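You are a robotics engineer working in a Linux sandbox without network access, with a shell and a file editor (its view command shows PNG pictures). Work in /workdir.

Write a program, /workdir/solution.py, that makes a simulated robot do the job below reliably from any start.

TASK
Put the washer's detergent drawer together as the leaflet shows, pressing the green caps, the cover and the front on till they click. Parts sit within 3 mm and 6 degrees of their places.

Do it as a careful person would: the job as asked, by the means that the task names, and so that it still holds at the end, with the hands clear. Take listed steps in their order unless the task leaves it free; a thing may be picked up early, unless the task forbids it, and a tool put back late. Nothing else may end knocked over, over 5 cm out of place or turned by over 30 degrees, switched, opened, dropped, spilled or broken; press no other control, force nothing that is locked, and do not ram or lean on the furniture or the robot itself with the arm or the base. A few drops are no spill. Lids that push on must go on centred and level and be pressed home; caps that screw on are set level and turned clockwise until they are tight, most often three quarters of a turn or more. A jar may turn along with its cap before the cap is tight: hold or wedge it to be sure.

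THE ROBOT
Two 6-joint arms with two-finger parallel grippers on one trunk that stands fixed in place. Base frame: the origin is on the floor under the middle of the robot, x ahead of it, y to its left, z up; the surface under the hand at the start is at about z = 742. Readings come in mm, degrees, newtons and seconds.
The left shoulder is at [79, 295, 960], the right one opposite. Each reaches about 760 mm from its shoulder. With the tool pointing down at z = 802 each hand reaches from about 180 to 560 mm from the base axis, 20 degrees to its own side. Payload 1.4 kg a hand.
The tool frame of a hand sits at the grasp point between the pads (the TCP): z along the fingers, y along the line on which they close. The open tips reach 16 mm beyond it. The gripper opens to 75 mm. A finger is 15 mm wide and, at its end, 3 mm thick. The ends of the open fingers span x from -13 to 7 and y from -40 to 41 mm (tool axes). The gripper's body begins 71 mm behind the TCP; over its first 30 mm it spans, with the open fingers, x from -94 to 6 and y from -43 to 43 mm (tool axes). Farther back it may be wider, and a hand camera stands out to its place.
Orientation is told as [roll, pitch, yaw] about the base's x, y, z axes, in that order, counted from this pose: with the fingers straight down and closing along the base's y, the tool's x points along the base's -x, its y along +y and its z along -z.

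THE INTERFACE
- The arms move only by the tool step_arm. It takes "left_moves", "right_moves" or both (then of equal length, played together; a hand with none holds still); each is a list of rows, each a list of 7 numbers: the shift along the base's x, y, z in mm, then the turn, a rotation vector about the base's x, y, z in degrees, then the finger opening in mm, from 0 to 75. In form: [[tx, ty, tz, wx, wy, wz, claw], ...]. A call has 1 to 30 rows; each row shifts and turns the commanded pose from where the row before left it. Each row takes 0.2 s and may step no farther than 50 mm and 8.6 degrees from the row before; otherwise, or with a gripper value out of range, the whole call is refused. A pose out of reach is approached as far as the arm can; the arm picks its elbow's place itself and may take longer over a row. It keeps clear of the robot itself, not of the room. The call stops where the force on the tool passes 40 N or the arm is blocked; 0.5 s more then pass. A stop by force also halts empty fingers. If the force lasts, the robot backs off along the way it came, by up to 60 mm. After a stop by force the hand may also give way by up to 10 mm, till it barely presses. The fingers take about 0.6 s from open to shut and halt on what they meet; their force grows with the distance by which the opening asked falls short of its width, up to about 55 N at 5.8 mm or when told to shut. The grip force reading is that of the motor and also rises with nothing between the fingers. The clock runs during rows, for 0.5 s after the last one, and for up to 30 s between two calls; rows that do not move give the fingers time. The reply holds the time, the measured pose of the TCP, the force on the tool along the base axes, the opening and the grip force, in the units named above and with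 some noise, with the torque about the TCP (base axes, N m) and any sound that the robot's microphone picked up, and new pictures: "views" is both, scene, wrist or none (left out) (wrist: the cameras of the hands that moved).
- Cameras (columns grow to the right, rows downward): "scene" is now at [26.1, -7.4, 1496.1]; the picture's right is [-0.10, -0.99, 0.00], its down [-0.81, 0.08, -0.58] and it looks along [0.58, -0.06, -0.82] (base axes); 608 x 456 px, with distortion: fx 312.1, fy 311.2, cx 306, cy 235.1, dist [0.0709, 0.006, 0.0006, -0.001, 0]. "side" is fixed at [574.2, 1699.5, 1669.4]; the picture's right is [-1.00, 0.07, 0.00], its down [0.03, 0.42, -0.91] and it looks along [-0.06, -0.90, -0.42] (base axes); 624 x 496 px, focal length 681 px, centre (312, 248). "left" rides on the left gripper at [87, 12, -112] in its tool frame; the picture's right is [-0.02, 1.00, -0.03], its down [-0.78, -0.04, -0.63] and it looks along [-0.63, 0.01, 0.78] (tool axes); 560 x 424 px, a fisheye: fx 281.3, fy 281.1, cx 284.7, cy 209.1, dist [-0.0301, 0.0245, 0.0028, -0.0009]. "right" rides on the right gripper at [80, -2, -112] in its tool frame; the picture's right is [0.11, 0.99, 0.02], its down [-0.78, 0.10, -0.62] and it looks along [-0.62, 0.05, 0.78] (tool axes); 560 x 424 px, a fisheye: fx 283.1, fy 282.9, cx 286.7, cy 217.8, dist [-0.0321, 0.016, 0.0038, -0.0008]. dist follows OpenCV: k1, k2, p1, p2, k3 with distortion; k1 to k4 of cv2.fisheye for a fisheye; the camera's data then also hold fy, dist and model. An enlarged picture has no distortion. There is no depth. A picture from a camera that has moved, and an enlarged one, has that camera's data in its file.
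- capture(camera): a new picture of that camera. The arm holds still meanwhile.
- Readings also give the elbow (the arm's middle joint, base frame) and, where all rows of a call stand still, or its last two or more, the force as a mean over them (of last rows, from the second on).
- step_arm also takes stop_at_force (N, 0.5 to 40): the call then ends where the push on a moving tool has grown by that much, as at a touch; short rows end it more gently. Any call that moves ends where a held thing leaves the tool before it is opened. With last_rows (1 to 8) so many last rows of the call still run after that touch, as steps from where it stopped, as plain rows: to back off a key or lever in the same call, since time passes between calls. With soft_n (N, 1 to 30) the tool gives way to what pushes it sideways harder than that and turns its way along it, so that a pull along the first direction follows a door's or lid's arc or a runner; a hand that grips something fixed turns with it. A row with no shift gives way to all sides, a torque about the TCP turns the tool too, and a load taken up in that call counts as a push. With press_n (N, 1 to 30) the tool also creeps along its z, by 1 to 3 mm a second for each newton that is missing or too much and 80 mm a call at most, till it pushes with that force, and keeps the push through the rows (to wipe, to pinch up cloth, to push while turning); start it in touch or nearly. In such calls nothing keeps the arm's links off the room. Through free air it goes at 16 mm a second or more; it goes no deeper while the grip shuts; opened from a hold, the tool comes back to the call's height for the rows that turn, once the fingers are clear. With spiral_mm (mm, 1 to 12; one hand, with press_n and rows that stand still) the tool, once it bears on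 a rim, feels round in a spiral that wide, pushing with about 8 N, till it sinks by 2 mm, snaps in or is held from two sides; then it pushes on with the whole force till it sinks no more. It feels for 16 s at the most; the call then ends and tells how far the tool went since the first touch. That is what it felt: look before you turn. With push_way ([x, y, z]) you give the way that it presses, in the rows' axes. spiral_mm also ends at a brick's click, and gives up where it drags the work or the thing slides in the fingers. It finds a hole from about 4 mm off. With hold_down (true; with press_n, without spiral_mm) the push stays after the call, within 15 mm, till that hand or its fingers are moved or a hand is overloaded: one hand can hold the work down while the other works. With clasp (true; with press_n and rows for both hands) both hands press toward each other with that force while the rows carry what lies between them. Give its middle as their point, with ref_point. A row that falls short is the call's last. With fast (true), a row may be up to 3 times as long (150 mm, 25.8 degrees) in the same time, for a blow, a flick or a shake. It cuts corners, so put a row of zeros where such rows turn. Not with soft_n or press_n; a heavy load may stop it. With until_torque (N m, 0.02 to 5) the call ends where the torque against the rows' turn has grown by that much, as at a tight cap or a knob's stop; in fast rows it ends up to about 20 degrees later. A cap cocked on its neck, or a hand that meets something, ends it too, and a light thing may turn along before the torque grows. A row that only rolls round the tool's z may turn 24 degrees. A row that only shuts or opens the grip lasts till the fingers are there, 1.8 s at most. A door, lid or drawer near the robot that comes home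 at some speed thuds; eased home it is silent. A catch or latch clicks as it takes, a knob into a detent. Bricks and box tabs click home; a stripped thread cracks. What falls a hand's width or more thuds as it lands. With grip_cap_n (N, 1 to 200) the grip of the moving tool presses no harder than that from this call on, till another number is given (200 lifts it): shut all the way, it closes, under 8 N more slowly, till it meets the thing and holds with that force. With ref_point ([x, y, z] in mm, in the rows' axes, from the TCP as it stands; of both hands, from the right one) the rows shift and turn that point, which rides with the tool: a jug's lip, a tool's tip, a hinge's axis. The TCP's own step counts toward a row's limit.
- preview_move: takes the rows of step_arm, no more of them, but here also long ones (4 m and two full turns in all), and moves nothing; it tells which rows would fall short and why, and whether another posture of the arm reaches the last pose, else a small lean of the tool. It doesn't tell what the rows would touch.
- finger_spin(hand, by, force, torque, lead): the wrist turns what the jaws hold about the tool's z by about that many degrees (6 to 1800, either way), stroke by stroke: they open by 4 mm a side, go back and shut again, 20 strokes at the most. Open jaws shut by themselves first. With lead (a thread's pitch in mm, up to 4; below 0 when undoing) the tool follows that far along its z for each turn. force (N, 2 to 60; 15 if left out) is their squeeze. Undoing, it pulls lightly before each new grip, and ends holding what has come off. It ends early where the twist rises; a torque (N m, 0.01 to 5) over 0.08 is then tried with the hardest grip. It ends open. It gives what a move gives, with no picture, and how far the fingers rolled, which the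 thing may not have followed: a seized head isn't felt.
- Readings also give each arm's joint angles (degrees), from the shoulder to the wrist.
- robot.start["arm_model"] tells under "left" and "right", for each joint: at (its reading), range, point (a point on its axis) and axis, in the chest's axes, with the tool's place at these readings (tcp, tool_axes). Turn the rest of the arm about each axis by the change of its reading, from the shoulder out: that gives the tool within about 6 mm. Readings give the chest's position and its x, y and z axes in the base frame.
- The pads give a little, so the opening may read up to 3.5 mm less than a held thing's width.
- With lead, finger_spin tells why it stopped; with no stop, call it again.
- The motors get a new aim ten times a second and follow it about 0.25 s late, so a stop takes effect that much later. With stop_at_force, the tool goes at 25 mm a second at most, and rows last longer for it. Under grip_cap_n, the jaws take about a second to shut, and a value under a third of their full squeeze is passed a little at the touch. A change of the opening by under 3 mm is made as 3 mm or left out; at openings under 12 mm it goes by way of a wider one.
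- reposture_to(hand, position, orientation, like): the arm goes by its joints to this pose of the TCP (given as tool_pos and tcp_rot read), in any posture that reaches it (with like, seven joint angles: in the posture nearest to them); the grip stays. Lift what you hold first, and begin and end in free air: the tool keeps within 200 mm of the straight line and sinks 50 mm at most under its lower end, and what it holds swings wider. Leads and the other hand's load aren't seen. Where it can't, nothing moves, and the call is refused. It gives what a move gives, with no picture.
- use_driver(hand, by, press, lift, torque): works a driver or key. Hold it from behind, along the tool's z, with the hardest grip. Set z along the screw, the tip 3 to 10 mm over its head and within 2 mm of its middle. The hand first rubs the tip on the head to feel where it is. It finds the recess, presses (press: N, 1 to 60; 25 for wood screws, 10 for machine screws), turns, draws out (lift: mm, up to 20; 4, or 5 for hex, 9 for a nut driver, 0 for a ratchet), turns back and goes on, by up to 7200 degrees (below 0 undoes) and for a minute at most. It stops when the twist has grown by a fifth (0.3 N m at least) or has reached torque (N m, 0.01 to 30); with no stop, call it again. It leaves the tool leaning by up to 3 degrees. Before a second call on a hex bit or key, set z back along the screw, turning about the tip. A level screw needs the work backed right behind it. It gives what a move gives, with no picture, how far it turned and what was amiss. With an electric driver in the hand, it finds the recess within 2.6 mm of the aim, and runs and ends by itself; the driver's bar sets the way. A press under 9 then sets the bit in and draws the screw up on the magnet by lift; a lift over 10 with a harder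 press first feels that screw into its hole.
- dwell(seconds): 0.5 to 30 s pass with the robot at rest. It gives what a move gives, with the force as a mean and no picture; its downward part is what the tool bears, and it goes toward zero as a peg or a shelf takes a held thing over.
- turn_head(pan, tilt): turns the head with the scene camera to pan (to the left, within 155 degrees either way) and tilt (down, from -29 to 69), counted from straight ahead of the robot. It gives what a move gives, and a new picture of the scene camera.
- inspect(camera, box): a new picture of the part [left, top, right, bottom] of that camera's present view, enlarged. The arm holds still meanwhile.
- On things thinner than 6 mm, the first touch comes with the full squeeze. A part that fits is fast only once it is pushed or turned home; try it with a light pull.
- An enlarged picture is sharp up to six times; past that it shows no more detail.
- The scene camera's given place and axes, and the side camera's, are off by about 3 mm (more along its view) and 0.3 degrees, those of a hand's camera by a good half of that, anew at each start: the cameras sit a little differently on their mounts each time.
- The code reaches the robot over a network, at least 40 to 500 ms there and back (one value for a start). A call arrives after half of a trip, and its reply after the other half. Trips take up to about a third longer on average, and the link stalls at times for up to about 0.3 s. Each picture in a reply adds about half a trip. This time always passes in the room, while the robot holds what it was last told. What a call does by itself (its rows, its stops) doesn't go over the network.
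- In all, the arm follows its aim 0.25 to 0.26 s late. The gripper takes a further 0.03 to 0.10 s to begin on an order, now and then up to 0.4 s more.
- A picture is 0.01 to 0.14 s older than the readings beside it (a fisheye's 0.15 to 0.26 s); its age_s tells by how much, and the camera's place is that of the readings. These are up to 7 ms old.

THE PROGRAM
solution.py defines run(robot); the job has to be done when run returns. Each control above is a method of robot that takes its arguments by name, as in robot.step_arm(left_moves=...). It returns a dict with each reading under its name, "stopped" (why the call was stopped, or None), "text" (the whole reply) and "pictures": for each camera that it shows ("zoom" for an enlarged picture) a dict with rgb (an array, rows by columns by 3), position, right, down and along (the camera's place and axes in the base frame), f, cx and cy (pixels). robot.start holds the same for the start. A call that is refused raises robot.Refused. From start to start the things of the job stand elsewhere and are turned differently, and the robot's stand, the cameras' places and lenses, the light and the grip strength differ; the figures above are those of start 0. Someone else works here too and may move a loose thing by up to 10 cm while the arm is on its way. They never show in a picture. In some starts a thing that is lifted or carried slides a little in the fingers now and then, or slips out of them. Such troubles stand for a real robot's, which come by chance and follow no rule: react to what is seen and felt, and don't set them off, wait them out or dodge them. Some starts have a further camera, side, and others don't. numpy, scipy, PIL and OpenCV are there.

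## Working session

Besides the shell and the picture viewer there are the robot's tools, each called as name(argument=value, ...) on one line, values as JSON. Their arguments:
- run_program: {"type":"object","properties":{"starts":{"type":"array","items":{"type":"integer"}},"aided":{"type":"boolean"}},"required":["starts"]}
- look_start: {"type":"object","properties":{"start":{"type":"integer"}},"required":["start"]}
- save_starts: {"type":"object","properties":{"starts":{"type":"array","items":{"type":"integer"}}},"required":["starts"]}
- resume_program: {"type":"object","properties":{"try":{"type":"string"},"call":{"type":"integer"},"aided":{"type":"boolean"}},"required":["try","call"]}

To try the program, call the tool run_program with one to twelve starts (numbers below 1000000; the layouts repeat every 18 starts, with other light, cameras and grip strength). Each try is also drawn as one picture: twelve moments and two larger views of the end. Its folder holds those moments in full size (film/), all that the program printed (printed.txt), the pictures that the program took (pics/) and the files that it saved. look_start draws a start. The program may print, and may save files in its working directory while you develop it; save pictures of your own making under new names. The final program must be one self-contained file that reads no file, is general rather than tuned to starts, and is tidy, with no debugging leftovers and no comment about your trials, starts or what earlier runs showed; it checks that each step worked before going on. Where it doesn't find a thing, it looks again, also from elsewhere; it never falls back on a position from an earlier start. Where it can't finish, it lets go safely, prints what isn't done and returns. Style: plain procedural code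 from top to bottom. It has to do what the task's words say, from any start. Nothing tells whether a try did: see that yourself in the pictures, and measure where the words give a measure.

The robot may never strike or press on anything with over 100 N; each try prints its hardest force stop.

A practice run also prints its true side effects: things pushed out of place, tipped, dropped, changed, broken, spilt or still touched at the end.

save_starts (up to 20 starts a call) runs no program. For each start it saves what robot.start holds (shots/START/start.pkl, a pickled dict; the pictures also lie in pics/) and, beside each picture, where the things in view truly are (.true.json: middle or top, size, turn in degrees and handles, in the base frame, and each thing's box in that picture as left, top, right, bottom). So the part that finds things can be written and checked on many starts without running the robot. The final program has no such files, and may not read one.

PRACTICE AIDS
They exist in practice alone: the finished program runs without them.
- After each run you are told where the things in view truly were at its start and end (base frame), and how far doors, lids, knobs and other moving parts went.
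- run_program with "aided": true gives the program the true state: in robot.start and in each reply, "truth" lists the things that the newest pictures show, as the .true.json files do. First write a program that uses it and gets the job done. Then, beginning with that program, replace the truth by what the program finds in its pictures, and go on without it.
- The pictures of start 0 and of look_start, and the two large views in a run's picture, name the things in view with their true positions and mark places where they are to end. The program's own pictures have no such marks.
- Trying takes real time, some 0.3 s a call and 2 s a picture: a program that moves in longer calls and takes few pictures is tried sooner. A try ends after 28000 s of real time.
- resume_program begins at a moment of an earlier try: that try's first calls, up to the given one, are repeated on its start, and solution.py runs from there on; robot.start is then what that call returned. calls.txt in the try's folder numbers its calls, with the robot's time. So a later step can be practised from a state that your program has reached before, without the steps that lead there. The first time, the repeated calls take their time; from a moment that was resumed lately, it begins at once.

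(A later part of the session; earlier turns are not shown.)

View /workdir/runs/002_start1/pics/000_scene.png

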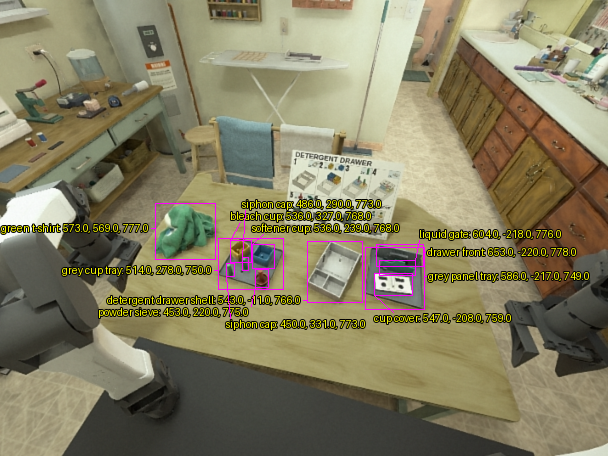

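```bash
cd /workdir && python3 -c "
import json,pickle,numpy as np,glob
from PIL import Image
for s in range(18):
    d=pickle.load(open(f'shots/{s}/start.pkl','rb'))
    th={}
    for f in glob.glob(f'shots/{s}/pics/*.true.json'):
        for t in json.load(open(f))['things']:
            th[(t['name'],tuple(t['centre']))]=t
    print('---',s,d['left_tool_pos'],d['right_tool_pos'],d['head pan, tilt'],d['pictures']['scene']['position'],d['pictures']['scene']['f'],d['chest position'])
    for k in sorted(th):
        t=th[k]
        print('   ',t['name'],t['centre'],t.get('size'),t.get('yaw'),t.get('tilt'),t.get('foot_top_z'))
ims=[pickle.load(open(f'shots/{s}/start.pkl','rb'))['pictures']['scene']['rgb'] for s in range(18)]
print([i.shape for i in ims])
for k in range(2):
    Image.fromarray(np.vstack([np.hstack(ims[k*9+r*3:k*9+r*3+3]) for r in range(3)])).save(f'pics/all{k}.png')
"; python3 -c "
import numpy,scipy,cv2,PIL;print(numpy.__version__,scipy.__version__,cv2.__version__,PIL.__version__)
import matplotlib"
```

```text
--- 0 [330.4, 218.2, 966.2] [310.5, -123.1, 966.0] [-5.9, 54.6] [  26.1   -7.4 1496.1] 312.1 [0.2, 0.0, 960.0]
    bleach cup [562.0, 258.0, 768.0] [45.0, 53.0, 45.0] 11.0 0 [746.0, 791.0]
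    cup cover [503.0, -352.0, 759.0] [112.0, 60.0, 27.0] 126.0 0 [746.0, 772.0]
    detergent drawer shell [538.0, -44.0, 766.0] [126.0, 179.0, 49.0] 30.0 0 [742.0, 791.0]
    drawer front [597.0, -297.0, 778.0] [140.0, 23.0, 65.0] -54.0 0 [746.0, 811.0]
    green t-shirt [577.0, 506.0, 777.0] None None None None
    grey cup tray [542.0, 215.0, 751.0] [177.0, 167.0, 18.0] -87.0 0 [742.0, 760.0]
    grey panel tray [558.0, -322.0, 750.0] [177.0, 197.0, 16.0] -53.0 0 [742.0, 758.0]
    liquid gate [553.0, -319.0, 776.0] [105.0, 3.0, 61.0] 126.0 0 [746.0, 807.0]
    powder sieve [496.0, 151.0, 775.0] [45.0, 45.0, 59.0] 165.0 0 [746.0, 805.0]
    siphon cap [474.0, 238.0, 773.0] [15.0, 15.0, 55.0] 101.0 0 [746.0, 800.0]
    siphon cap [489.0, 261.0, 773.0] [15.0, 15.0, 55.0] -180.0 0 [746.0, 800.0]
    softener cup [568.0, 172.0, 768.0] [56.0, 53.0, 45.0] -103.0 0 [746.0, 791.0]
--- 1 [231.7, 498.5, 968.3] [286.4, -423.5, 963.3] [14.4, 47.8] [  30.5   19.7 1505.2] 256.7 [-0.1, -0.0, 960.1]
    bleach cup [536.0, 327.0, 768.0] [46.0, 54.0, 46.0] 63.0 0 [745.0, 791.0]
    cup cover [547.0, -208.0, 759.0] [114.0, 61.0, 27.0] 96.0 0 [745.0, 772.0]
    detergent drawer shell [543.0, -11.0, 766.0] [128.0, 182.0, 50.0] 74.0 0 [741.0, 791.0]
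    drawer front [653.0, -220.0, 778.0] [142.0, 24.0, 66.0] -93.0 0 [745.0, 811.0]
    green t-shirt [573.0, 569.0, 777.0] None None None None
    grey cup tray [514.0, 278.0, 750.0] [180.0, 170.0, 18.0] -95.0 0 [741.0, 759.0]
    grey panel tray [586.0, -217.0, 749.0] [180.0, 200.0, 16.0] -93.0 0 [741.0, 757.0]
    liquid gate [604.0, -218.0, 776.0] [107.0, 3.0, 62.0] 87.0 0 [745.0, 807.0]
    powder sieve [453.0, 220.0, 775.0] [46.0, 46.0, 60.0] 11.0 0 [745.0, 805.0]
    siphon cap [450.0, 331.0, 773.0] [15.0, 15.0, 56.0] -39.0 0 [745.0, 801.0]
    siphon cap [486.0, 290.0, 773.0] [15.0, 15.0, 56.0] -72.0 0 [745.0, 801.0]
    softener cup [536.0, 239.0, 768.0] [57.0, 54.0, 46.0] 80.0 0 [745.0, 791.0]
--- 2 [332.6, 327.7, 973.1] [270.8, -19.6, 972.5] [3.2, 56.7] [  24.2    3.9 1493.5] 311.6 [0.1, -0.1, 960.0]
    bleach cup [487.0, 357.0, 775.0] [45.0, 53.0, 45.0] -140.0 0 [753.0, 798.0]
    cup cover [394.0, -208.0, 766.0] [111.0, 59.0, 26.0] 97.0 0 [753.0, 779.0]
    detergent drawer shell [548.0, 110.0, 773.0] [124.0, 177.0, 49.0] 92.0 0 [749.0, 798.0]
    drawer front [496.0, -188.0, 785.0] [138.0, 23.0, 64.0] -84.0 0 [753.0, 817.0]
    green t-shirt [544.0, 634.0, 784.0] None None None None
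    grey cup tray [474.0, 307.0, 758.0] [175.0, 165.0, 18.0] -86.0 0 [749.0, 767.0]
    grey panel tray [450.0, -189.0, 757.0] [175.0, 194.0, 16.0] -89.0 0 [749.0, 765.0]
    liquid gate [467.0, -189.0, 783.0] [104.0, 3.0, 60.0] 91.0 0 [753.0, 813.0]
    powder sieve [439.0, 246.0, 782.0] [45.0, 45.0, 58.0] -169.0 0 [753.0, 811.0]
    siphon cap [405.0, 376.0, 780.0] [15.0, 15.0, 54.0] 52.0 0 [753.0, 807.0]
    siphon cap [429.0, 338.0, 780.0] [15.0, 15.0, 54.0] 59.0 0 [753.0, 807.0]
    softener cup [511.0, 271.0, 775.0] [56.0, 53.0, 45.0] 155.0 0 [753.0, 798.0]
--- 3 [234.7, 493.3, 964.6] [283.5, -430.3, 964.0] [5.0, 45.4] [  34.7    7.  1508.4] 283.1 [-0.1, 0.1, 960.0]
    bleach cup [556.0, 309.0, 768.0] [44.0, 52.0, 44.0] -122.0 0 [746.0, 790.0]
    carousel arm [396.0, 607.0, 578.0] [114.0, 11.0, 40.0] -88.0 0 [558.0, 598.0]
    carousel arm [427.0, 608.0, 578.0] [114.0, 11.0, 40.0] -88.0 0 [558.0, 598.0]
    cup cover [522.0, -284.0, 759.0] [109.0, 59.0, 26.0] -69.0 0 [746.0, 772.0]
    detergent drawer shell [607.0, -43.0, 766.0] [123.0, 175.0, 48.0] -99.0 0 [742.0, 790.0]
    drawer front [633.0, -268.0, 778.0] [136.0, 23.0, 63.0] -82.0 0 [746.0, 809.0]
    green t-shirt [583.0, 598.0, 777.0] None None None None
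    grey cup tray [507.0, 275.0, 751.0] [173.0, 163.0, 17.0] -110.0 0 [742.0, 759.0]
    grey panel tray [569.0, -277.0, 750.0] [173.0, 192.0, 15.0] -82.0 0 [742.0, 758.0]
    liquid gate [565.0, -257.0, 776.0] [103.0, 3.0, 59.0] -61.0 0 [746.0, 806.0]
    powder sieve [443.0, 260.0, 775.0] [44.0, 44.0, 58.0] 31.0 0 [746.0, 804.0]
    siphon cap [463.0, 296.0, 773.0] [14.0, 14.0, 53.0] -51.0 0 [746.0, 799.0]
    siphon cap [474.0, 362.0, 773.0] [14.0, 14.0, 53.0] 141.0 0 [746.0, 799.0]
    softener cup [510.0, 246.0, 768.0] [55.0, 52.0, 44.0] 85.0 0 [746.0, 790.0]
--- 4 [233.4, 498.6, 956.8] [322.8, -87.5, 956.7] [-1.2, 53.9] [  27.2   -1.5 1497.1] 318.6 [-0.0, -0.1, 959.9]
    bleach cup [559.0, 257.0, 760.0] [45.0, 53.0, 45.0] 24.0 0 [737.0, 782.0]
    cup cover [530.0, -243.0, 750.0] [112.0, 60.0, 27.0] 96.0 0 [737.0, 764.0]
    detergent drawer shell [506.0, 29.0, 758.0] [126.0, 179.0, 49.0] 96.0 0 [733.0, 782.0]
    drawer front [649.0, -218.0, 769.0] [140.0, 23.0, 65.0] -80.0 0 [737.0, 802.0]
    green t-shirt [518.0, 544.0, 768.0] None None None None
    grey cup tray [517.0, 217.0, 742.0] [177.0, 167.0, 18.0] -92.0 0 [733.0, 751.0]
    grey panel tray [584.0, -229.0, 741.0] [177.0, 197.0, 16.0] -80.0 0 [733.0, 749.0]
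    liquid gate [602.0, -226.0, 767.0] [105.0, 3.0, 61.0] -106.0 0 [737.0, 798.0]
    powder sieve [469.0, 180.0, 766.0] [45.0, 45.0, 59.0] 34.0 0 [737.0, 796.0]
    siphon cap [468.0, 295.0, 764.0] [15.0, 15.0, 55.0] -68.0 0 [737.0, 792.0]
    siphon cap [481.0, 245.0, 764.0] [15.0, 15.0, 55.0] -134.0 0 [737.0, 792.0]
    softener cup [539.0, 174.0, 760.0] [56.0, 53.0, 45.0] 96.0 0 [737.0, 782.0]
--- 5 [287.5, 270.9, 1009.7] [295.6, -404.3, 957.0] [-5.4, 50.4] [  30.3   -7.2 1501.6] 297.0 [0.1, -0.0, 960.1]
    bleach cup [491.0, 354.0, 762.0] [44.0, 52.0, 44.0] -81.0 0 [740.0, 783.0]
    cup cover [446.0, -174.0, 752.0] [109.0, 58.0, 26.0] 84.0 0 [740.0, 765.0]
    detergent drawer shell [538.0, 49.0, 760.0] [122.0, 174.0, 48.0] -180.0 0 [736.0, 783.0]
    drawer front [568.0, -197.0, 771.0] [135.0, 23.0, 63.0] -92.0 0 [740.0, 803.0]
    grey cup tray [484.0, 312.0, 744.0] [172.0, 162.0, 17.0] -76.0 0 [736.0, 753.0]
    grey panel tray [504.0, -195.0, 743.0] [172.0, 191.0, 15.0] -92.0 0 [736.0, 751.0]
    liquid gate [537.0, -191.0, 769.0] [102.0, 3.0, 59.0] 81.0 0 [740.0, 799.0]
    powder sieve [451.0, 257.0, 768.0] [44.0, 44.0, 57.0] -14.0 0 [740.0, 797.0]
    siphon cap [427.0, 337.0, 766.0] [14.0, 14.0, 53.0] -82.0 0 [740.0, 793.0]
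    siphon cap [429.0, 296.0, 766.0] [14.0, 14.0, 53.0] -133.0 0 [740.0, 793.0]
    softener cup [510.0, 285.0, 762.0] [55.0, 52.0, 44.0] -169.0 0 [740.0, 783.0]
--- 6 [316.1, 238.3, 1002.8] [325.0, -77.3, 960.6] [4.7, 56.9] [  23.8    5.8 1493.2] 312.7 [-0.1, -0.1, 960.1]
    bleach cup [539.0, 298.0, 762.0] [45.0, 53.0, 45.0] -10.0 0 [740.0, 784.0]
    cup cover [435.0, -208.0, 753.0] [111.0, 59.0, 26.0] 97.0 0 [740.0, 766.0]
    detergent drawer shell [531.0, 60.0, 760.0] [124.0, 176.0, 48.0] -173.0 0 [736.0, 784.0]
    drawer front [548.0, -188.0, 772.0] [138.0, 23.0, 64.0] -91.0 0 [740.0, 804.0]
    grey cup tray [526.0, 270.0, 745.0] [174.0, 165.0, 17.0] -81.0 0 [736.0, 753.0]
    grey panel tray [483.0, -187.0, 744.0] [174.0, 194.0, 16.0] -91.0 0 [736.0, 752.0]
    liquid gate [487.0, -186.0, 770.0] [104.0, 3.0, 60.0] 89.0 0 [740.0, 800.0]
    powder sieve [482.0, 208.0, 769.0] [45.0, 45.0, 58.0] -85.0 0 [740.0, 798.0]
    siphon cap [457.0, 308.0, 767.0] [15.0, 15.0, 54.0] -163.0 0 [740.0, 794.0]
    siphon cap [477.0, 254.0, 767.0] [15.0, 15.0, 54.0] 179.0 0 [740.0, 794.0]
    softener cup [578.0, 233.0, 762.0] [55.0, 53.0, 45.0] 108.0 0 [740.0, 784.0]
--- 7 [301.5, 292.0, 987.1] [296.6, -406.6, 960.4] [12.1, 46.0] [  32.7   16.8 1507.6] 242.1 [0.1, -0.1, 960.1]
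    bleach cup [572.0, 313.0, 765.0] [46.0, 54.0, 46.0] -18.0 0 [742.0, 788.0]
    cup cover [499.0, -194.0, 756.0] [113.0, 61.0, 27.0] 101.0 0 [742.0, 769.0]
    detergent drawer shell [535.0, 68.0, 763.0] [127.0, 181.0, 50.0] -7.0 0 [738.0, 788.0]
    drawer front [611.0, -182.0, 775.0] [141.0, 24.0, 66.0] -76.0 0 [742.0, 808.0]
    grey cup tray [517.0, 275.0, 747.0] [179.0, 169.0, 18.0] -103.0 0 [738.0, 756.0]
    grey panel tray [547.0, -198.0, 746.0] [179.0, 199.0, 16.0] -76.0 0 [738.0, 754.0]
    liquid gate [552.0, -184.0, 773.0] [106.0, 3.0, 62.0] 102.0 0 [742.0, 804.0]
    powder sieve [463.0, 263.0, 772.0] [46.0, 46.0, 60.0] 58.0 0 [742.0, 802.0]
    siphon cap [464.0, 322.0, 770.0] [15.0, 15.0, 55.0] 26.0 0 [742.0, 798.0]
    siphon cap [493.0, 356.0, 770.0] [15.0, 15.0, 55.0] -1.0 0 [742.0, 798.0]
    softener cup [547.0, 233.0, 765.0] [57.0, 54.0, 46.0] 0.0 0 [742.0, 788.0]
--- 8 [229.9, 499.4, 971.7] [288.5, -424.3, 969.8] [3.3, 50.9] [  30.     4.3 1500.9] 275.1 [0.1, -0.0, 960.0]
    bleach cup [588.0, 284.0, 774.0] [46.0, 54.0, 46.0] -91.0 0 [752.0, 797.0]
    cup cover [544.0, -207.0, 765.0] [113.0, 60.0, 27.0] -81.0 0 [752.0, 778.0]
    detergent drawer shell [517.0, 34.0, 772.0] [127.0, 180.0, 50.0] 179.0 0 [748.0, 797.0]
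    drawer front [659.0, -218.0, 784.0] [141.0, 24.0, 65.0] -96.0 0 [752.0, 817.0]
    green t-shirt [537.0, 585.0, 783.0] None None None None
    grey cup tray [541.0, 255.0, 757.0] [178.0, 168.0, 18.0] -95.0 0 [748.0, 765.0]
    grey panel tray [593.0, -212.0, 756.0] [178.0, 198.0, 16.0] -96.0 0 [748.0, 763.0]
    liquid gate [605.0, -202.0, 782.0] [106.0, 3.0, 61.0] -69.0 0 [752.0, 813.0]
    powder sieve [490.0, 202.0, 781.0] [46.0, 46.0, 59.0] -1.0 0 [752.0, 811.0]
    siphon cap [503.0, 332.0, 779.0] [15.0, 15.0, 55.0] -151.0 0 [752.0, 807.0]
    siphon cap [517.0, 267.0, 779.0] [15.0, 15.0, 55.0] -116.0 0 [752.0, 807.0]
    softener cup [571.0, 203.0, 774.0] [57.0, 54.0, 46.0] -101.0 0 [752.0, 797.0]
--- 9 [264.1, 462.2, 968.8] [247.2, -114.5, 1027.3] [-6.2, 52.6] [  28.1   -8.1 1498.7] 264.2 [0.1, 0.0, 960.2]
    bleach cup [552.0, 205.0, 772.0] [44.0, 51.0, 44.0] -173.0 0 [750.0, 794.0]
    cup cover [391.0, -365.0, 763.0] [108.0, 58.0, 26.0] 78.0 0 [750.0, 776.0]
    detergent drawer shell [518.0, -97.0, 770.0] [121.0, 172.0, 47.0] -7.0 0 [746.0, 794.0]
    drawer front [506.0, -355.0, 781.0] [135.0, 23.0, 63.0] -94.0 0 [750.0, 813.0]
    green t-shirt [607.0, 503.0, 782.0] None None None None
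    grey cup tray [517.0, 184.0, 755.0] [171.0, 161.0, 17.0] -105.0 0 [746.0, 763.0]
    grey panel tray [442.0, -351.0, 754.0] [171.0, 190.0, 15.0] -94.0 0 [746.0, 761.0]
    liquid gate [459.0, -352.0, 779.0] [101.0, 3.0, 59.0] 86.0 0 [750.0, 809.0]
    powder sieve [473.0, 140.0, 779.0] [44.0, 44.0, 57.0] 72.0 0 [750.0, 807.0]
    siphon cap [487.0, 225.0, 776.0] [14.0, 14.0, 53.0] -47.0 0 [750.0, 803.0]
    siphon cap [494.0, 194.0, 776.0] [14.0, 14.0, 53.0] -178.0 0 [750.0, 803.0]
    softener cup [538.0, 125.0, 772.0] [54.0, 51.0, 44.0] 168.0 0 [750.0, 794.0]
--- 10 [312.2, 353.7, 1009.8] [306.8, -376.6, 968.6] [3.9, 44.7] [  35.4    5.5 1509.4] 282.2 [-0.2, -0.2, 959.8]
    bleach cup [518.0, 413.0, 775.0] [46.0, 54.0, 46.0] 75.0 0 [752.0, 798.0]
    cup cover [500.0, -116.0, 765.0] [114.0, 61.0, 27.0] 97.0 0 [752.0, 779.0]
    detergent drawer shell [562.0, 140.0, 773.0] [128.0, 182.0, 50.0] -96.0 0 [748.0, 798.0]
    drawer front [605.0, -67.0, 785.0] [142.0, 24.0, 66.0] -75.0 0 [752.0, 818.0]
    green t-shirt [535.0, 670.0, 783.0] None None None None
    grey cup tray [512.0, 367.0, 757.0] [180.0, 170.0, 18.0] -73.0 0 [748.0, 766.0]
    grey panel tray [540.0, -84.0, 756.0] [180.0, 200.0, 16.0] -75.0 0 [748.0, 764.0]
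    liquid gate [558.0, -79.0, 783.0] [107.0, 3.0, 62.0] 105.0 0 [752.0, 814.0]
    powder sieve [485.0, 299.0, 782.0] [46.0, 46.0, 60.0] -21.0 0 [752.0, 812.0]
    siphon cap [426.0, 407.0, 780.0] [15.0, 15.0, 56.0] -86.0 0 [752.0, 807.0]
    siphon cap [482.0, 356.0, 780.0] [15.0, 15.0, 56.0] 105.0 0 [752.0, 807.0]
    softener cup [561.0, 347.0, 775.0] [57.0, 54.0, 46.0] 37.0 0 [752.0, 798.0]
--- 11 [251.9, 592.6, 959.2] [298.9, -398.7, 953.2] [12.9, 59.5] [  19.6   15.  1490.2] 263.8 [0.2, -0.1, 960.0]
    bleach cup [566.0, 324.0, 759.0] [45.0, 52.0, 44.0] -154.0 0 [737.0, 782.0]
    cup cover [489.0, -122.0, 750.0] [110.0, 59.0, 26.0] -167.0 0 [737.0, 763.0]
    detergent drawer shell [454.0, 86.0, 757.0] [123.0, 176.0, 48.0] 144.0 0 [733.0, 782.0]
    drawer front [530.0, -224.0, 769.0] [137.0, 23.0, 64.0] -149.0 0 [737.0, 801.0]
    green t-shirt [598.0, 597.0, 769.0] None None None None
    grey cup tray [515.0, 298.0, 742.0] [174.0, 164.0, 17.0] -106.0 0 [733.0, 751.0]
    grey panel tray [496.0, -169.0, 741.0] [174.0, 193.0, 15.0] -149.0 0 [733.0, 749.0]
    liquid gate [505.0, -183.0, 767.0] [103.0, 3.0, 60.0] 31.0 0 [737.0, 797.0]
    powder sieve [457.0, 278.0, 766.0] [44.0, 44.0, 58.0] -97.0 0 [737.0, 795.0]
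    siphon cap [476.0, 326.0, 764.0] [14.0, 14.0, 54.0] -69.0 0 [737.0, 791.0]
    siphon cap [490.0, 352.0, 764.0] [14.0, 14.0, 54.0] -102.0 0 [737.0, 791.0]
    softener cup [526.0, 249.0, 759.0] [55.0, 52.0, 44.0] -143.0 0 [737.0, 782.0]
--- 12 [284.0, 272.1, 965.3] [299.9, -401.0, 962.8] [13.0, 45.2] [  33.1   18.2 1508.7] 274.6 [0.0, -0.1, 960.0]
    bleach cup [495.0, 349.0, 767.0] [46.0, 54.0, 46.0] 43.0 0 [744.0, 790.0]
    cup cover [494.0, -225.0, 758.0] [114.0, 61.0, 27.0] -75.0 0 [744.0, 771.0]
    detergent drawer shell [545.0, 95.0, 765.0] [128.0, 182.0, 50.0] 130.0 0 [740.0, 790.0]
    drawer front [615.0, -202.0, 777.0] [142.0, 24.0, 66.0] -77.0 0 [744.0, 810.0]
    green t-shirt [469.0, 631.0, 776.0] None None None None
    grey cup tray [459.0, 306.0, 749.0] [180.0, 170.0, 18.0] -91.0 0 [740.0, 758.0]
    grey panel tray [550.0, -217.0, 748.0] [180.0, 200.0, 16.0] -77.0 0 [740.0, 756.0]
    liquid gate [555.0, -227.0, 775.0] [107.0, 3.0, 62.0] 98.0 0 [744.0, 806.0]
    powder sieve [401.0, 246.0, 774.0] [46.0, 46.0, 60.0] -175.0 0 [744.0, 804.0]
    siphon cap [409.0, 340.0, 772.0] [15.0, 15.0, 56.0] -62.0 0 [744.0, 800.0]
    siphon cap [426.0, 299.0, 772.0] [15.0, 15.0, 56.0] -20.0 0 [744.0, 800.0]
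    softener cup [494.0, 265.0, 767.0] [57.0, 54.0, 46.0] -73.0 0 [744.0, 790.0]
--- 13 [324.3, 334.0, 972.9] [306.9, -377.6, 969.5] [17.0, 54.3] [  23.7   21.2 1496.5] 257.7 [0.1, -0.2, 959.9]
    bleach cup [448.0, 398.0, 775.0] [46.0, 54.0, 45.0] -116.0 0 [752.0, 798.0]
    cup cover [494.0, -117.0, 766.0] [113.0, 60.0, 27.0] -74.0 0 [752.0, 779.0]
    detergent drawer shell [529.0, 139.0, 773.0] [126.0, 180.0, 49.0] 56.0 0 [748.0, 798.0]
    drawer front [588.0, -127.0, 785.0] [140.0, 23.0, 65.0] 98.0 0 [752.0, 817.0]
    green t-shirt [481.0, 678.0, 784.0] None None None None
    grey cup tray [448.0, 347.0, 757.0] [178.0, 168.0, 18.0] -67.0 0 [748.0, 766.0]
    grey panel tray [542.0, -128.0, 756.0] [178.0, 197.0, 16.0] -81.0 0 [748.0, 764.0]
    liquid gate [560.0, -125.0, 783.0] [106.0, 3.0, 61.0] 99.0 0 [752.0, 813.0]
    powder sieve [434.0, 277.0, 782.0] [45.0, 45.0, 59.0] -97.0 0 [752.0, 811.0]
    siphon cap [371.0, 364.0, 780.0] [15.0, 15.0, 55.0] -130.0 0 [752.0, 807.0]
    siphon cap [385.0, 340.0, 780.0] [15.0, 15.0, 55.0] 127.0 0 [752.0, 807.0]
    softener cup [509.0, 319.0, 775.0] [56.0, 54.0, 45.0] -84.0 0 [752.0, 798.0]
--- 14 [358.9, 313.5, 960.4] [272.7, -13.5, 958.6] [11.7, 57.5] [  22.    14.1 1492.6] 312.8 [0.2, -0.1, 960.0]
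    bleach cup [512.0, 400.0, 762.0] [46.0, 54.0, 46.0] 91.0 0 [739.0, 785.0]
    cup cover [423.0, -181.0, 753.0] [114.0, 61.0, 27.0] 91.0 0 [739.0, 766.0]
    detergent drawer shell [528.0, 170.0, 760.0] [128.0, 182.0, 50.0] -97.0 0 [735.0, 785.0]
    drawer front [554.0, -178.0, 772.0] [142.0, 24.0, 66.0] -90.0 0 [739.0, 805.0]
    green t-shirt [513.0, 657.0, 771.0] None None None None
    grey cup tray [467.0, 353.0, 744.0] [180.0, 170.0, 18.0] -87.0 0 [735.0, 753.0]
    grey panel tray [487.0, -177.0, 743.0] [180.0, 200.0, 16.0] -90.0 0 [735.0, 751.0]
    liquid gate [490.0, -195.0, 770.0] [107.0, 3.0, 62.0] 85.0 0 [739.0, 801.0]
    powder sieve [420.0, 315.0, 769.0] [46.0, 46.0, 60.0] 148.0 0 [739.0, 799.0]
    siphon cap [401.0, 413.0, 767.0] [15.0, 15.0, 56.0] 165.0 0 [739.0, 795.0]
    siphon cap [412.0, 379.0, 767.0] [15.0, 15.0, 56.0] -34.0 0 [739.0, 795.0]
    softener cup [488.0, 321.0, 762.0] [57.0, 54.0, 46.0] -172.0 0 [739.0, 785.0]
--- 15 [238.7, 489.4, 965.5] [281.0, -434.0, 1010.7] [-13.9, 45.0] [  33.   -19.5 1509. ] 244.5 [0.0, 0.1, 960.1]
    bleach cup [535.0, 287.0, 768.0] [44.0, 52.0, 44.0] 138.0 0 [746.0, 790.0]
    cup cover [447.0, -282.0, 759.0] [110.0, 59.0, 26.0] 78.0 0 [746.0, 772.0]
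    detergent drawer shell [535.0, -12.0, 766.0] [123.0, 175.0, 48.0] 13.0 0 [742.0, 790.0]
    drawer front [564.0, -281.0, 777.0] [137.0, 23.0, 64.0] -92.0 0 [746.0, 809.0]
    green t-shirt [571.0, 543.0, 777.0] None None None None
    grey cup tray [487.0, 241.0, 751.0] [173.0, 164.0, 17.0] -94.0 0 [742.0, 759.0]
    grey panel tray [500.0, -279.0, 750.0] [173.0, 192.0, 15.0] -92.0 0 [742.0, 757.0]
    liquid gate [517.0, -279.0, 776.0] [103.0, 3.0, 60.0] 107.0 0 [746.0, 805.0]
    powder sieve [432.0, 197.0, 775.0] [44.0, 44.0, 58.0] 85.0 0 [746.0, 803.0]
    siphon cap [442.0, 238.0, 772.0] [14.0, 14.0, 53.0] -100.0 0 [746.0, 799.0]
    siphon cap [449.0, 287.0, 772.0] [14.0, 14.0, 53.0] 38.0 0 [746.0, 799.0]
    softener cup [511.0, 212.0, 768.0] [55.0, 52.0, 44.0] 149.0 0 [746.0, 790.0]
--- 16 [312.0, 544.1, 956.7] [270.9, -447.3, 973.6] [-4.5, 49.5] [  31.2   -6.1 1502.9] 239.6 [-0.0, 0.1, 960.1]
    bleach cup [564.0, 243.0, 758.0] [46.0, 53.0, 45.0] 40.0 0 [735.0, 780.0]
    cup cover [453.0, -348.0, 748.0] [112.0, 60.0, 27.0] 108.0 0 [735.0, 762.0]
    detergent drawer shell [500.0, -53.0, 756.0] [126.0, 179.0, 49.0] 133.0 0 [731.0, 780.0]
    drawer front [569.0, -341.0, 768.0] [140.0, 23.0, 65.0] -75.0 0 [735.0, 800.0]
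    green t-shirt [585.0, 506.0, 766.0] None None None None
    grey arm tray [477.0, 493.0, 549.0] [171.0, 225.0, 12.0] -94.0 0 [543.0, 555.0]
    grey panel tray [505.0, -358.0, 739.0] [177.0, 197.0, 16.0] -75.0 0 [731.0, 747.0]
    liquid gate [522.0, -354.0, 766.0] [105.0, 3.0, 61.0] 105.0 0 [735.0, 796.0]
    powder sieve [478.0, 172.0, 765.0] [45.0, 45.0, 59.0] 109.0 0 [735.0, 794.0]
    siphon cap [462.0, 237.0, 762.0] [15.0, 15.0, 55.0] 41.0 0 [735.0, 790.0]
    siphon cap [486.0, 275.0, 762.0] [15.0, 15.0, 55.0] 62.0 0 [735.0, 790.0]
    softener cup [542.0, 156.0, 758.0] [56.0, 53.0, 45.0] 72.0 0 [735.0, 780.0]
--- 17 [270.2, 450.5, 969.2] [254.0, -476.8, 1020.0] [-5.6, 45.7] [  34.4   -7.8 1508. ] 327.8 [-0.1, 0.0, 960.0]
    bleach cup [620.0, 146.0, 771.0] [45.0, 53.0, 45.0] 4.0 0 [749.0, 794.0]
    cup cover [472.0, -309.0, 762.0] [112.0, 60.0, 26.0] 91.0 0 [749.0, 775.0]
    detergent drawer shell [518.0, -124.0, 769.0] [125.0, 178.0, 49.0] 176.0 0 [745.0, 794.0]
    drawer front [582.0, -349.0, 781.0] [139.0, 23.0, 65.0] 77.0 0 [749.0, 813.0]
    green t-shirt [651.0, 405.0, 780.0] None None None None
    grey panel tray [516.0, -335.0, 752.0] [176.0, 196.0, 16.0] -103.0 0 [745.0, 760.0]
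    liquid gate [534.0, -339.0, 779.0] [105.0, 3.0, 61.0] 77.0 0 [749.0, 809.0]
    powder sieve [542.0, 101.0, 778.0] [45.0, 45.0, 59.0] -10.0 0 [749.0, 807.0]
    siphon cap [537.0, 182.0, 776.0] [15.0, 15.0, 54.0] -122.0 0 [749.0, 803.0]
    siphon cap [556.0, 154.0, 776.0] [15.0, 15.0, 54.0] -117.0 0 [749.0, 803.0]
    softener cup [606.0, 71.0, 771.0] [56.0, 53.0, 45.0] -114.0 0 [749.0, 794.0]
[(456, 608, 3), (456, 608, 3), (456, 608, 3), (456, 608, 3), (456, 608, 3), (456, 608, 3), (456, 608, 3), (456, 608, 3), (456, 608, 3), (456, 608, 3), (456, 608, 3), (456, 608, 3), (456, 608, 3), (456, 608, 3), (456, 608, 3), (456, 608, 3), (456, 608, 3), (456, 608, 3)]
2.3.5 1.16.1 4.12.0 12.3.0Traceback (most recent call last):
  File "<string>", line 3, in <module>
    import matplotlib
ModuleNotFoundError: No module named 'matplotlib'
```

View /workdir/pics/all0.png

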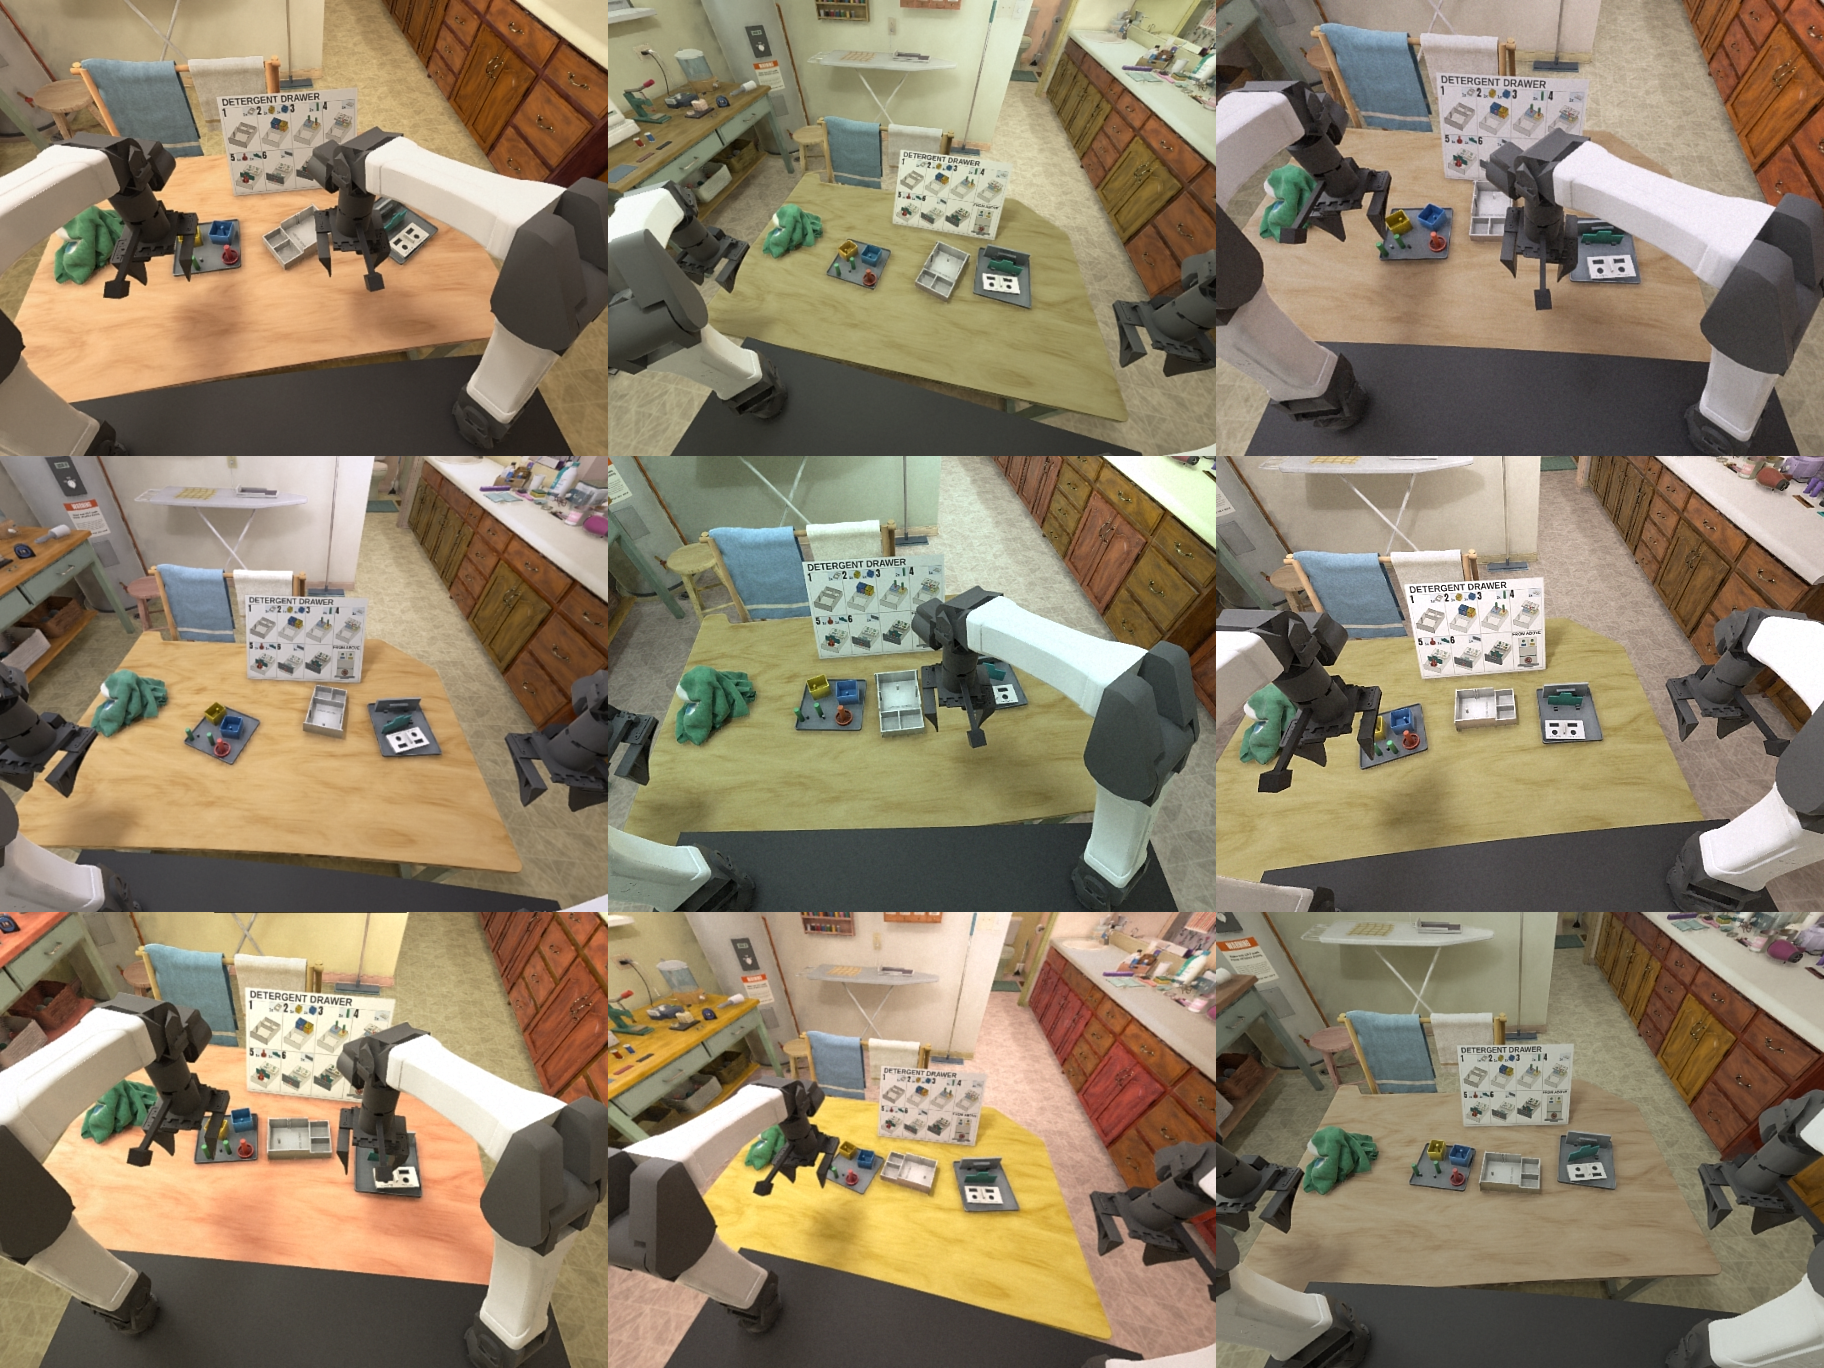

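```bash
cd /workdir && cat > solution.py <<'EOF'
import numpy as np, cv2, pickle
def proj(p, P):
    R=np.array([p['right'],p['down'],p['along']]); q=(np.atleast_2d(P)-p['position'])@R.T
    K=np.array([[p['f'],0,p['cx']],[0,p.get('fy',p['f']),p['cy']],[0,0,1]])
    uv,_=cv2.projectPoints(q.reshape(-1,1,3),np.zeros(3),np.zeros(3),K,np.array(p.get('dist',np.zeros(5))))
    return uv.reshape(-1,2)
def run(robot):
    s=robot.start
    print(s['truth'])
    L=np.array([230,520,980])-s['left_tool_pos']; R=np.array([230,-520,980])-s['right_tool_pos']
    n=12
    r=robot.step_arm(left_moves=[list(L/n)+[0,0,0,75]]*n,right_moves=[list(R/n)+[0,0,0,75]]*n,views='scene')
    print(r['text'])
    print({k:v for k,v in r.items() if k not in('pictures','text')})
    p=r['pictures']['scene']
    for box in ([210,85,365,200],[215,95,290,152],[285,90,360,148],[222,140,297,198],[288,138,363,195]):
        z=robot.inspect(camera='scene',box=box)
    print({k:v for k,v in z.items() if k not in('pictures','truth')})
    print({k:(v if k!='rgb' else v.shape) for k,v in z['pictures']['zoom'].items()})
    for t in r['truth']:
        if t['name'] in('detergent drawer shell','grey cup tray','grey panel tray'):
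            u,v=proj(p,t['centre'])[0]
            robot.inspect(camera='scene',box=[int(u-50),int(v-42),int(u+50),int(v+33)])
EOF
```

```text
(no output)
```

run_program(starts=[0], aided=true)

```text
start 0: the program ran to its end; ended at 4 s after 8 calls; force stops 0; side effects: none; picture: runs/003_start0/film.png
truly, at the start (base frame, mm): detergent drawer shell middle [538.0, -44.0, 766.0], turned 30.0 degrees; softener cup middle [568.0, 172.0, 768.0], turned -103.0 degrees; bleach cup middle [562.0, 258.0, 768.0], turned 11.0 degrees; liquid gate middle [553.0, -319.0, 776.0], turned 126.0 degrees; powder sieve middle [496.0, 151.0, 775.0], turned 165.0 degrees; siphon cap middle [489.0, 261.0, 773.0], turned -180.0 degrees; siphon cap middle [474.0, 238.0, 773.0], turned 101.0 degrees; cup cover middle [503.0, -352.0, 759.0], turned 126.0 degrees; drawer front middle [597.0, -297.0, 778.0], turned -54.0 degrees; grey cup tray middle [542.0, 215.0, 751.0], turned -87.0 degrees; grey panel tray middle [558.0, -322.0, 750.0], turned -53.0 degrees; green t-shirt middle [577.0, 506.0, 777.0], its own corners (two of the hem, then the upper outer ends) [[497.0, 507.0, 745.0], [572.0, 529.0, 743.0], [599.0, 408.0, 743.0], [514.0, 576.0, 745.0]], the middle of its top edge [672.0, 458.0, 744.0], 17% lying open
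truly, at the end (base frame, mm): detergent drawer shell middle [538.0, -44.0, 766.0], turned 30.0 degrees; softener cup middle [568.0, 172.0, 768.0], turned -103.0 degrees; bleach cup middle [562.0, 258.0, 768.0], turned 11.0 degrees; liquid gate middle [553.0, -319.0, 776.0], turned 126.0 degrees; powder sieve middle [496.0, 151.0, 775.0], turned 165.0 degrees; siphon cap middle [489.0, 261.0, 773.0], turned -180.0 degrees; siphon cap middle [474.0, 238.0, 773.0], turned 101.0 degrees; cup cover middle [503.0, -352.0, 759.0], turned 126.0 degrees; drawer front middle [597.0, -297.0, 778.0], turned -54.0 degrees; green t-shirt middle [577.0, 506.0, 777.0], its own corners (two of the hem, then the upper outer ends) [[497.0, 507.0, 745.0], [572.0, 529.0, 743.0], [599.0, 408.0, 743.0], [514.0, 576.0, 745.0]], the middle of its top edge [672.0, 458.0, 744.0], 17% lying open; carousel arm middle [394.0, 478.0, 578.0], turned -88.0 degrees; carousel arm middle [425.0, 479.0, 578.0], turned -88.0 degrees; carousel arm middle [456.0, 480.0, 578.0], turned -88.0 degrees; grey panel tray middle [558.0, -322.0, 750.0], turned -53.0 degrees
0, 49.0], 'yaw': 30.0, 'tilt': 0, 'foot_top_z': [742.0, 791.0]}, {'name': 'softener cup', 'centre': [568.0, 172.0, 768.0], 'size': [56.0, 53.0, 45.0], 'yaw': -103.0, 'tilt': 0, 'foot_top_z': [746.0, 791.0]}, {'name': 'bleach cup', 'centre': [562.0, 258.0, 768.0], 'size': [45.0, 53.0, 45.0], 'yaw': 11.0, 'tilt': 0, 'foot_top_z': [746.0, 791.0]}, {'name': 'liquid gate', 'centre': [553.0, -319.0, 776.0], 'size': [105.0, 3.0, 61.0], 'yaw': 126.0, 'tilt': 0, 'foot_top_z': [746.0, 807.0]}, {'name': 'powder sieve', 'centre': [496.0, 151.0, 775.0], 'size': [45.0, 45.0, 59.0], 'yaw': 165.0, 'tilt': 0, 'foot_top_z': [746.0, 805.0]}, {'name': 'siphon cap',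 'centre': [489.0, 261.0, 773.0], 'size': [15.0, 15.0, 55.0], 'yaw': -180.0, 'tilt': 0, 'foot_top_z': [746.0, 800.0]}, {'name': 'siphon cap', 'centre': [474.0, 238.0, 773.0], 'size': [15.0, 15.0, 55.0], 'yaw': 101.0, 'tilt': 0, 'foot_top_z': [746.0, 800.0]}, {'name': 'cup cover', 'centre': [503.0, -352.0, 759.0], 'size': [112.0, 60.0, 27.0], 'yaw': 126.0, 'tilt': 0, 'foot_top_z': [746.0, 772.0]}, {'name': 'drawer front', 'centre': [597.0, -297.0, 778.0], 'size': [140.0, 23.0, 65.0], 'yaw': -54.0, 'tilt': 0, 'foot_top_z': [746.0, 811.0]}, {'name': 'green t-shirt', 'centre': [577.0, 506.0, 777.0], 'corners': [[690.0, 454.0, 743.0], [613.0, 592.0, 752.0], [466.0, 570.0, 744.0], [548.0, 409.0, 748.0]], 'top_z': 871.0, 'own_corners': [[497.0, 507.0, 745.0], [572.0, 529.0, 743.0], [599.0, 408.0, 743.0], [514.0, 576.0, 745.0]], 'lies_open': 0.17, 'neck': [672.0, 458.0, 744.0]}, {'name': 'carousel arm', 'centre': [394.0, 478.0, 578.0], 'size': [114.0, 11.0, 40.0], 'yaw': -88.0, 'tilt': 0, 'foot_top_z': [558.0, 598.0]}, {'name': 'carousel arm', 'centre': [425.0, 479.0, 578.0], 'size': [114.0, 11.0, 40.0], 'yaw': -88.0, 'tilt': 0, 'foot_top_z': [558.0, 598.0]}, {'name': 'carousel arm', 'centre': [456.0, 480.0, 578.0], 'size': [114.0, 11.0, 40.0], 'yaw': -88.0, 'tilt': 0, 'foot_top_z': [558.0, 598.0]}, {'name': 'grey panel tray', 'centre': [558.0, -322.0, 750.0], 'size': [177.0, 197.0, 16.0], 'yaw': -53.0, 'tilt': 0, 'foot_top_z': [742.0, 758.0]}]}
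{'stopped': None, 'text': '8.01 times; it has an f, cx and cy of its own', '8.01 times; it has an f, cx and cy of its own': ''}
{'position': array([  26.1,   -7.4, 1496.1]), 'right': array([-0.102 , -0.9948,  0.    ]), 'down': array([-0.8113,  0.0832, -0.5787]), 'along': array([ 0.5757, -0.059 , -0.8155]), 'f': 2500.2, 'cx': 148.3, 'cy': 775.2, 'age_s': 0.095, 'rgb': (454, 608, 3)}
```

```bash
cd /workdir && ls -R runs/003_start0; head -c 4500 runs/003_start0/printed.txt | tail -c 2500; cat runs/003_start0/calls.txt; cat > mont.py <<'EOF'
import sys,numpy as np
from PIL import Image
def mont(files,out,cols=3,scale=1.0):
    ims=[Image.open(f).convert('RGB') if isinstance(f,str) else Image.fromarray(f) for f in files]
    ims=[i.resize((int(i.width*scale),int(i.height*scale)),Image.LANCZOS) if scale!=1 else i for i in ims]
    w=max(i.width for i in ims);h=max(i.height for i in ims)
    M=Image.new('RGB',(w*min(cols,len(ims)),h*((len(ims)+cols-1)//cols)))
    for k,i in enumerate(ims): M.paste(i,(k%cols*w,k//cols*h))
    M.save(out)
if __name__=='__main__':
    mont(sys.argv[4:],sys.argv[1],int(sys.argv[2]),float(sys.argv[3]))
EOF
python3 mont.py pics/a.png 2 1.3 $(ls runs/003_start0/pics/*zoom*.png | sed -n 2,5p); python3 mont.py pics/b.png 2 1.3 $(ls runs/003_start0/pics/*zoom*.png | sed -n '1p;6,9p')
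```

```text
runs/003_start0:
calls.txt
film
film.png
pics
printed.txt
solution.py

runs/003_start0/film:
00_0s.png
01_0s.png
02_0s.png
03_3s.png
04_3s.png
05_3s.png
06_3s.png
07_3s.png
08_3s.png
09_4s.png
10_4s.png
11_4s.png

runs/003_start0/pics:
000_left.json
000_left.png
000_right.json
000_right.png
000_scene.json
000_scene.png
000_side.json
000_side.png
001_scene.json
001_scene.png
002_zoom.json
002_zoom.png
003_zoom.json
003_zoom.png
004_zoom.json
004_zoom.png
005_zoom.json
005_zoom.png
006_zoom.json
006_zoom.png
007_zoom.json
007_zoom.png
008_zoom.json
008_zoom.png
ist_force: [-3.7, -4.9, -4.1]
left_moment: [0.1, -0.02, 0.07]
left_opening: 75.0
left_finger_force: 0.0
left_joint angles: [-45.7, 7.2, 0.0, 97.6, 74.8, 90.5, -45.7]
left_elbow: [97.1, 337.9, 1221.9]
right_tool_pos: [229.3, -519.3, 979.2]
right_tcp_rot: [-0.8, 0.2, 0.1]
right_wrist_force: [-2.0, 3.3, -1.0]
right_moment: [-0.07, 0.04, -0.04]
right_opening: 75.0
right_finger_force: 0.1
right_joint angles: [-45.4, 6.9, 0.0, 97.4, 75.2, 90.7, -45.5]
right_elbow: [96.2, -337.1, 1222.1]
left joints allow a turn about the tool's z of: [70.0, -170.0]
right joints allow a turn about the tool's z of: [170.0, -70.0]
chest position: [0.2, 0.0, 960.0]
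chest axes: [[1.0, 0.0, 0.0], [0.0, 1.0, 0.0], [0.0, 0.0, 1.0]]
head pan, tilt: [-5.9, 54.6]
{'stopped': None, 't': 3.0, 'left_tool_pos': [229.2, 520.8, 977.2], 'left_tcp_rot': [0.7, 0.1, 0.0], 'left_wrist_force': [-3.7, -4.9, -4.1], 'left_moment': [0.1, -0.02, 0.07], 'left_opening': 75.0, 'left_finger_force': 0.0, 'left_joint angles': [-45.7, 7.2, 0.0, 97.6, 74.8, 90.5, -45.7], 'left_elbow': [97.1, 337.9, 1221.9], 'right_tool_pos': [229.3, -519.3, 979.2], 'right_tcp_rot': [-0.8, 0.2, 0.1], 'right_wrist_force': [-2.0, 3.3, -1.0], 'right_moment': [-0.07, 0.04, -0.04], 'right_opening': 75.0, 'right_finger_force': 0.1, 'right_joint angles': [-45.4, 6.9, 0.0, 97.4, 75.2, 90.7, -45.5], 'right_elbow': [96.2, -337.1, 1222.1], "left joints allow a turn about the tool's z of": [70.0, -170.0], "right joints allow a turn about the tool's z of": [170.0, -70.0], 'chest position': [0.2, 0.0, 960.0], 'chest axes': [[1.0, 0.0, 0.0], [0.0, 1.0, 0.0], [0.0, 0.0, 1.0]], 'head pan, tilt': [-5.9, 54.6], 'truth': [{'name': 'detergent drawer shell', 'centre': [538.0, -44.0, 766.0], 'size': [126.0, 179.0, 49.0], 'yaw': 30.0, 'tilt': 0, 'foot_top_z': [742.0, 791.0]}, {'name': 'softener cup', 'centre': [568.0, 172.0, 768.0], 'size': [56.0, 53.0, 45.0], 'yaw': -103.0, 'tilt': 0, 'foot_top_z': [746.0, 791.0]}, {'name': 'bleach cup', 'centre': [562.0, 258.0, 768.0], 'size': [45.0, 53.0, 45.0], 'yaw': 11.0, 'tilt': 0, 'foot_top_z': [746.0, 791.0]}, {'name': 'liquid gate', 'centre': [553.0, -319.0, 776.0], 'size': [105.0, 3.0, 61.0], 'yaw': 126.0, 'tilt': 0, 'foot_top_z': [746.0, 807.0]}, {'name': 'powder sieve', 'centre': [496.0, 151.0, 775.0], 'size': [45.0, 45.0, 59.0], 'yaw': 165.0, 'tilt': 0, 'foot_top_z': [746.0, 805.0]}, {'name': 'siphon cap', 'centre': [489.0, 261.0, 773.0], 'size': [15.0, 15.0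, 55.0], 'yaw': -180.0, 'tilt': 0, 'foot_top_z': [71 3.0 s step_arm
2 3.1 s inspect
3 3.3 s inspect
4 3.5 s inspect
5 3.6 s inspect
6 3.8 s inspect
7 4.0 s inspect
8 4.1 s inspect
```

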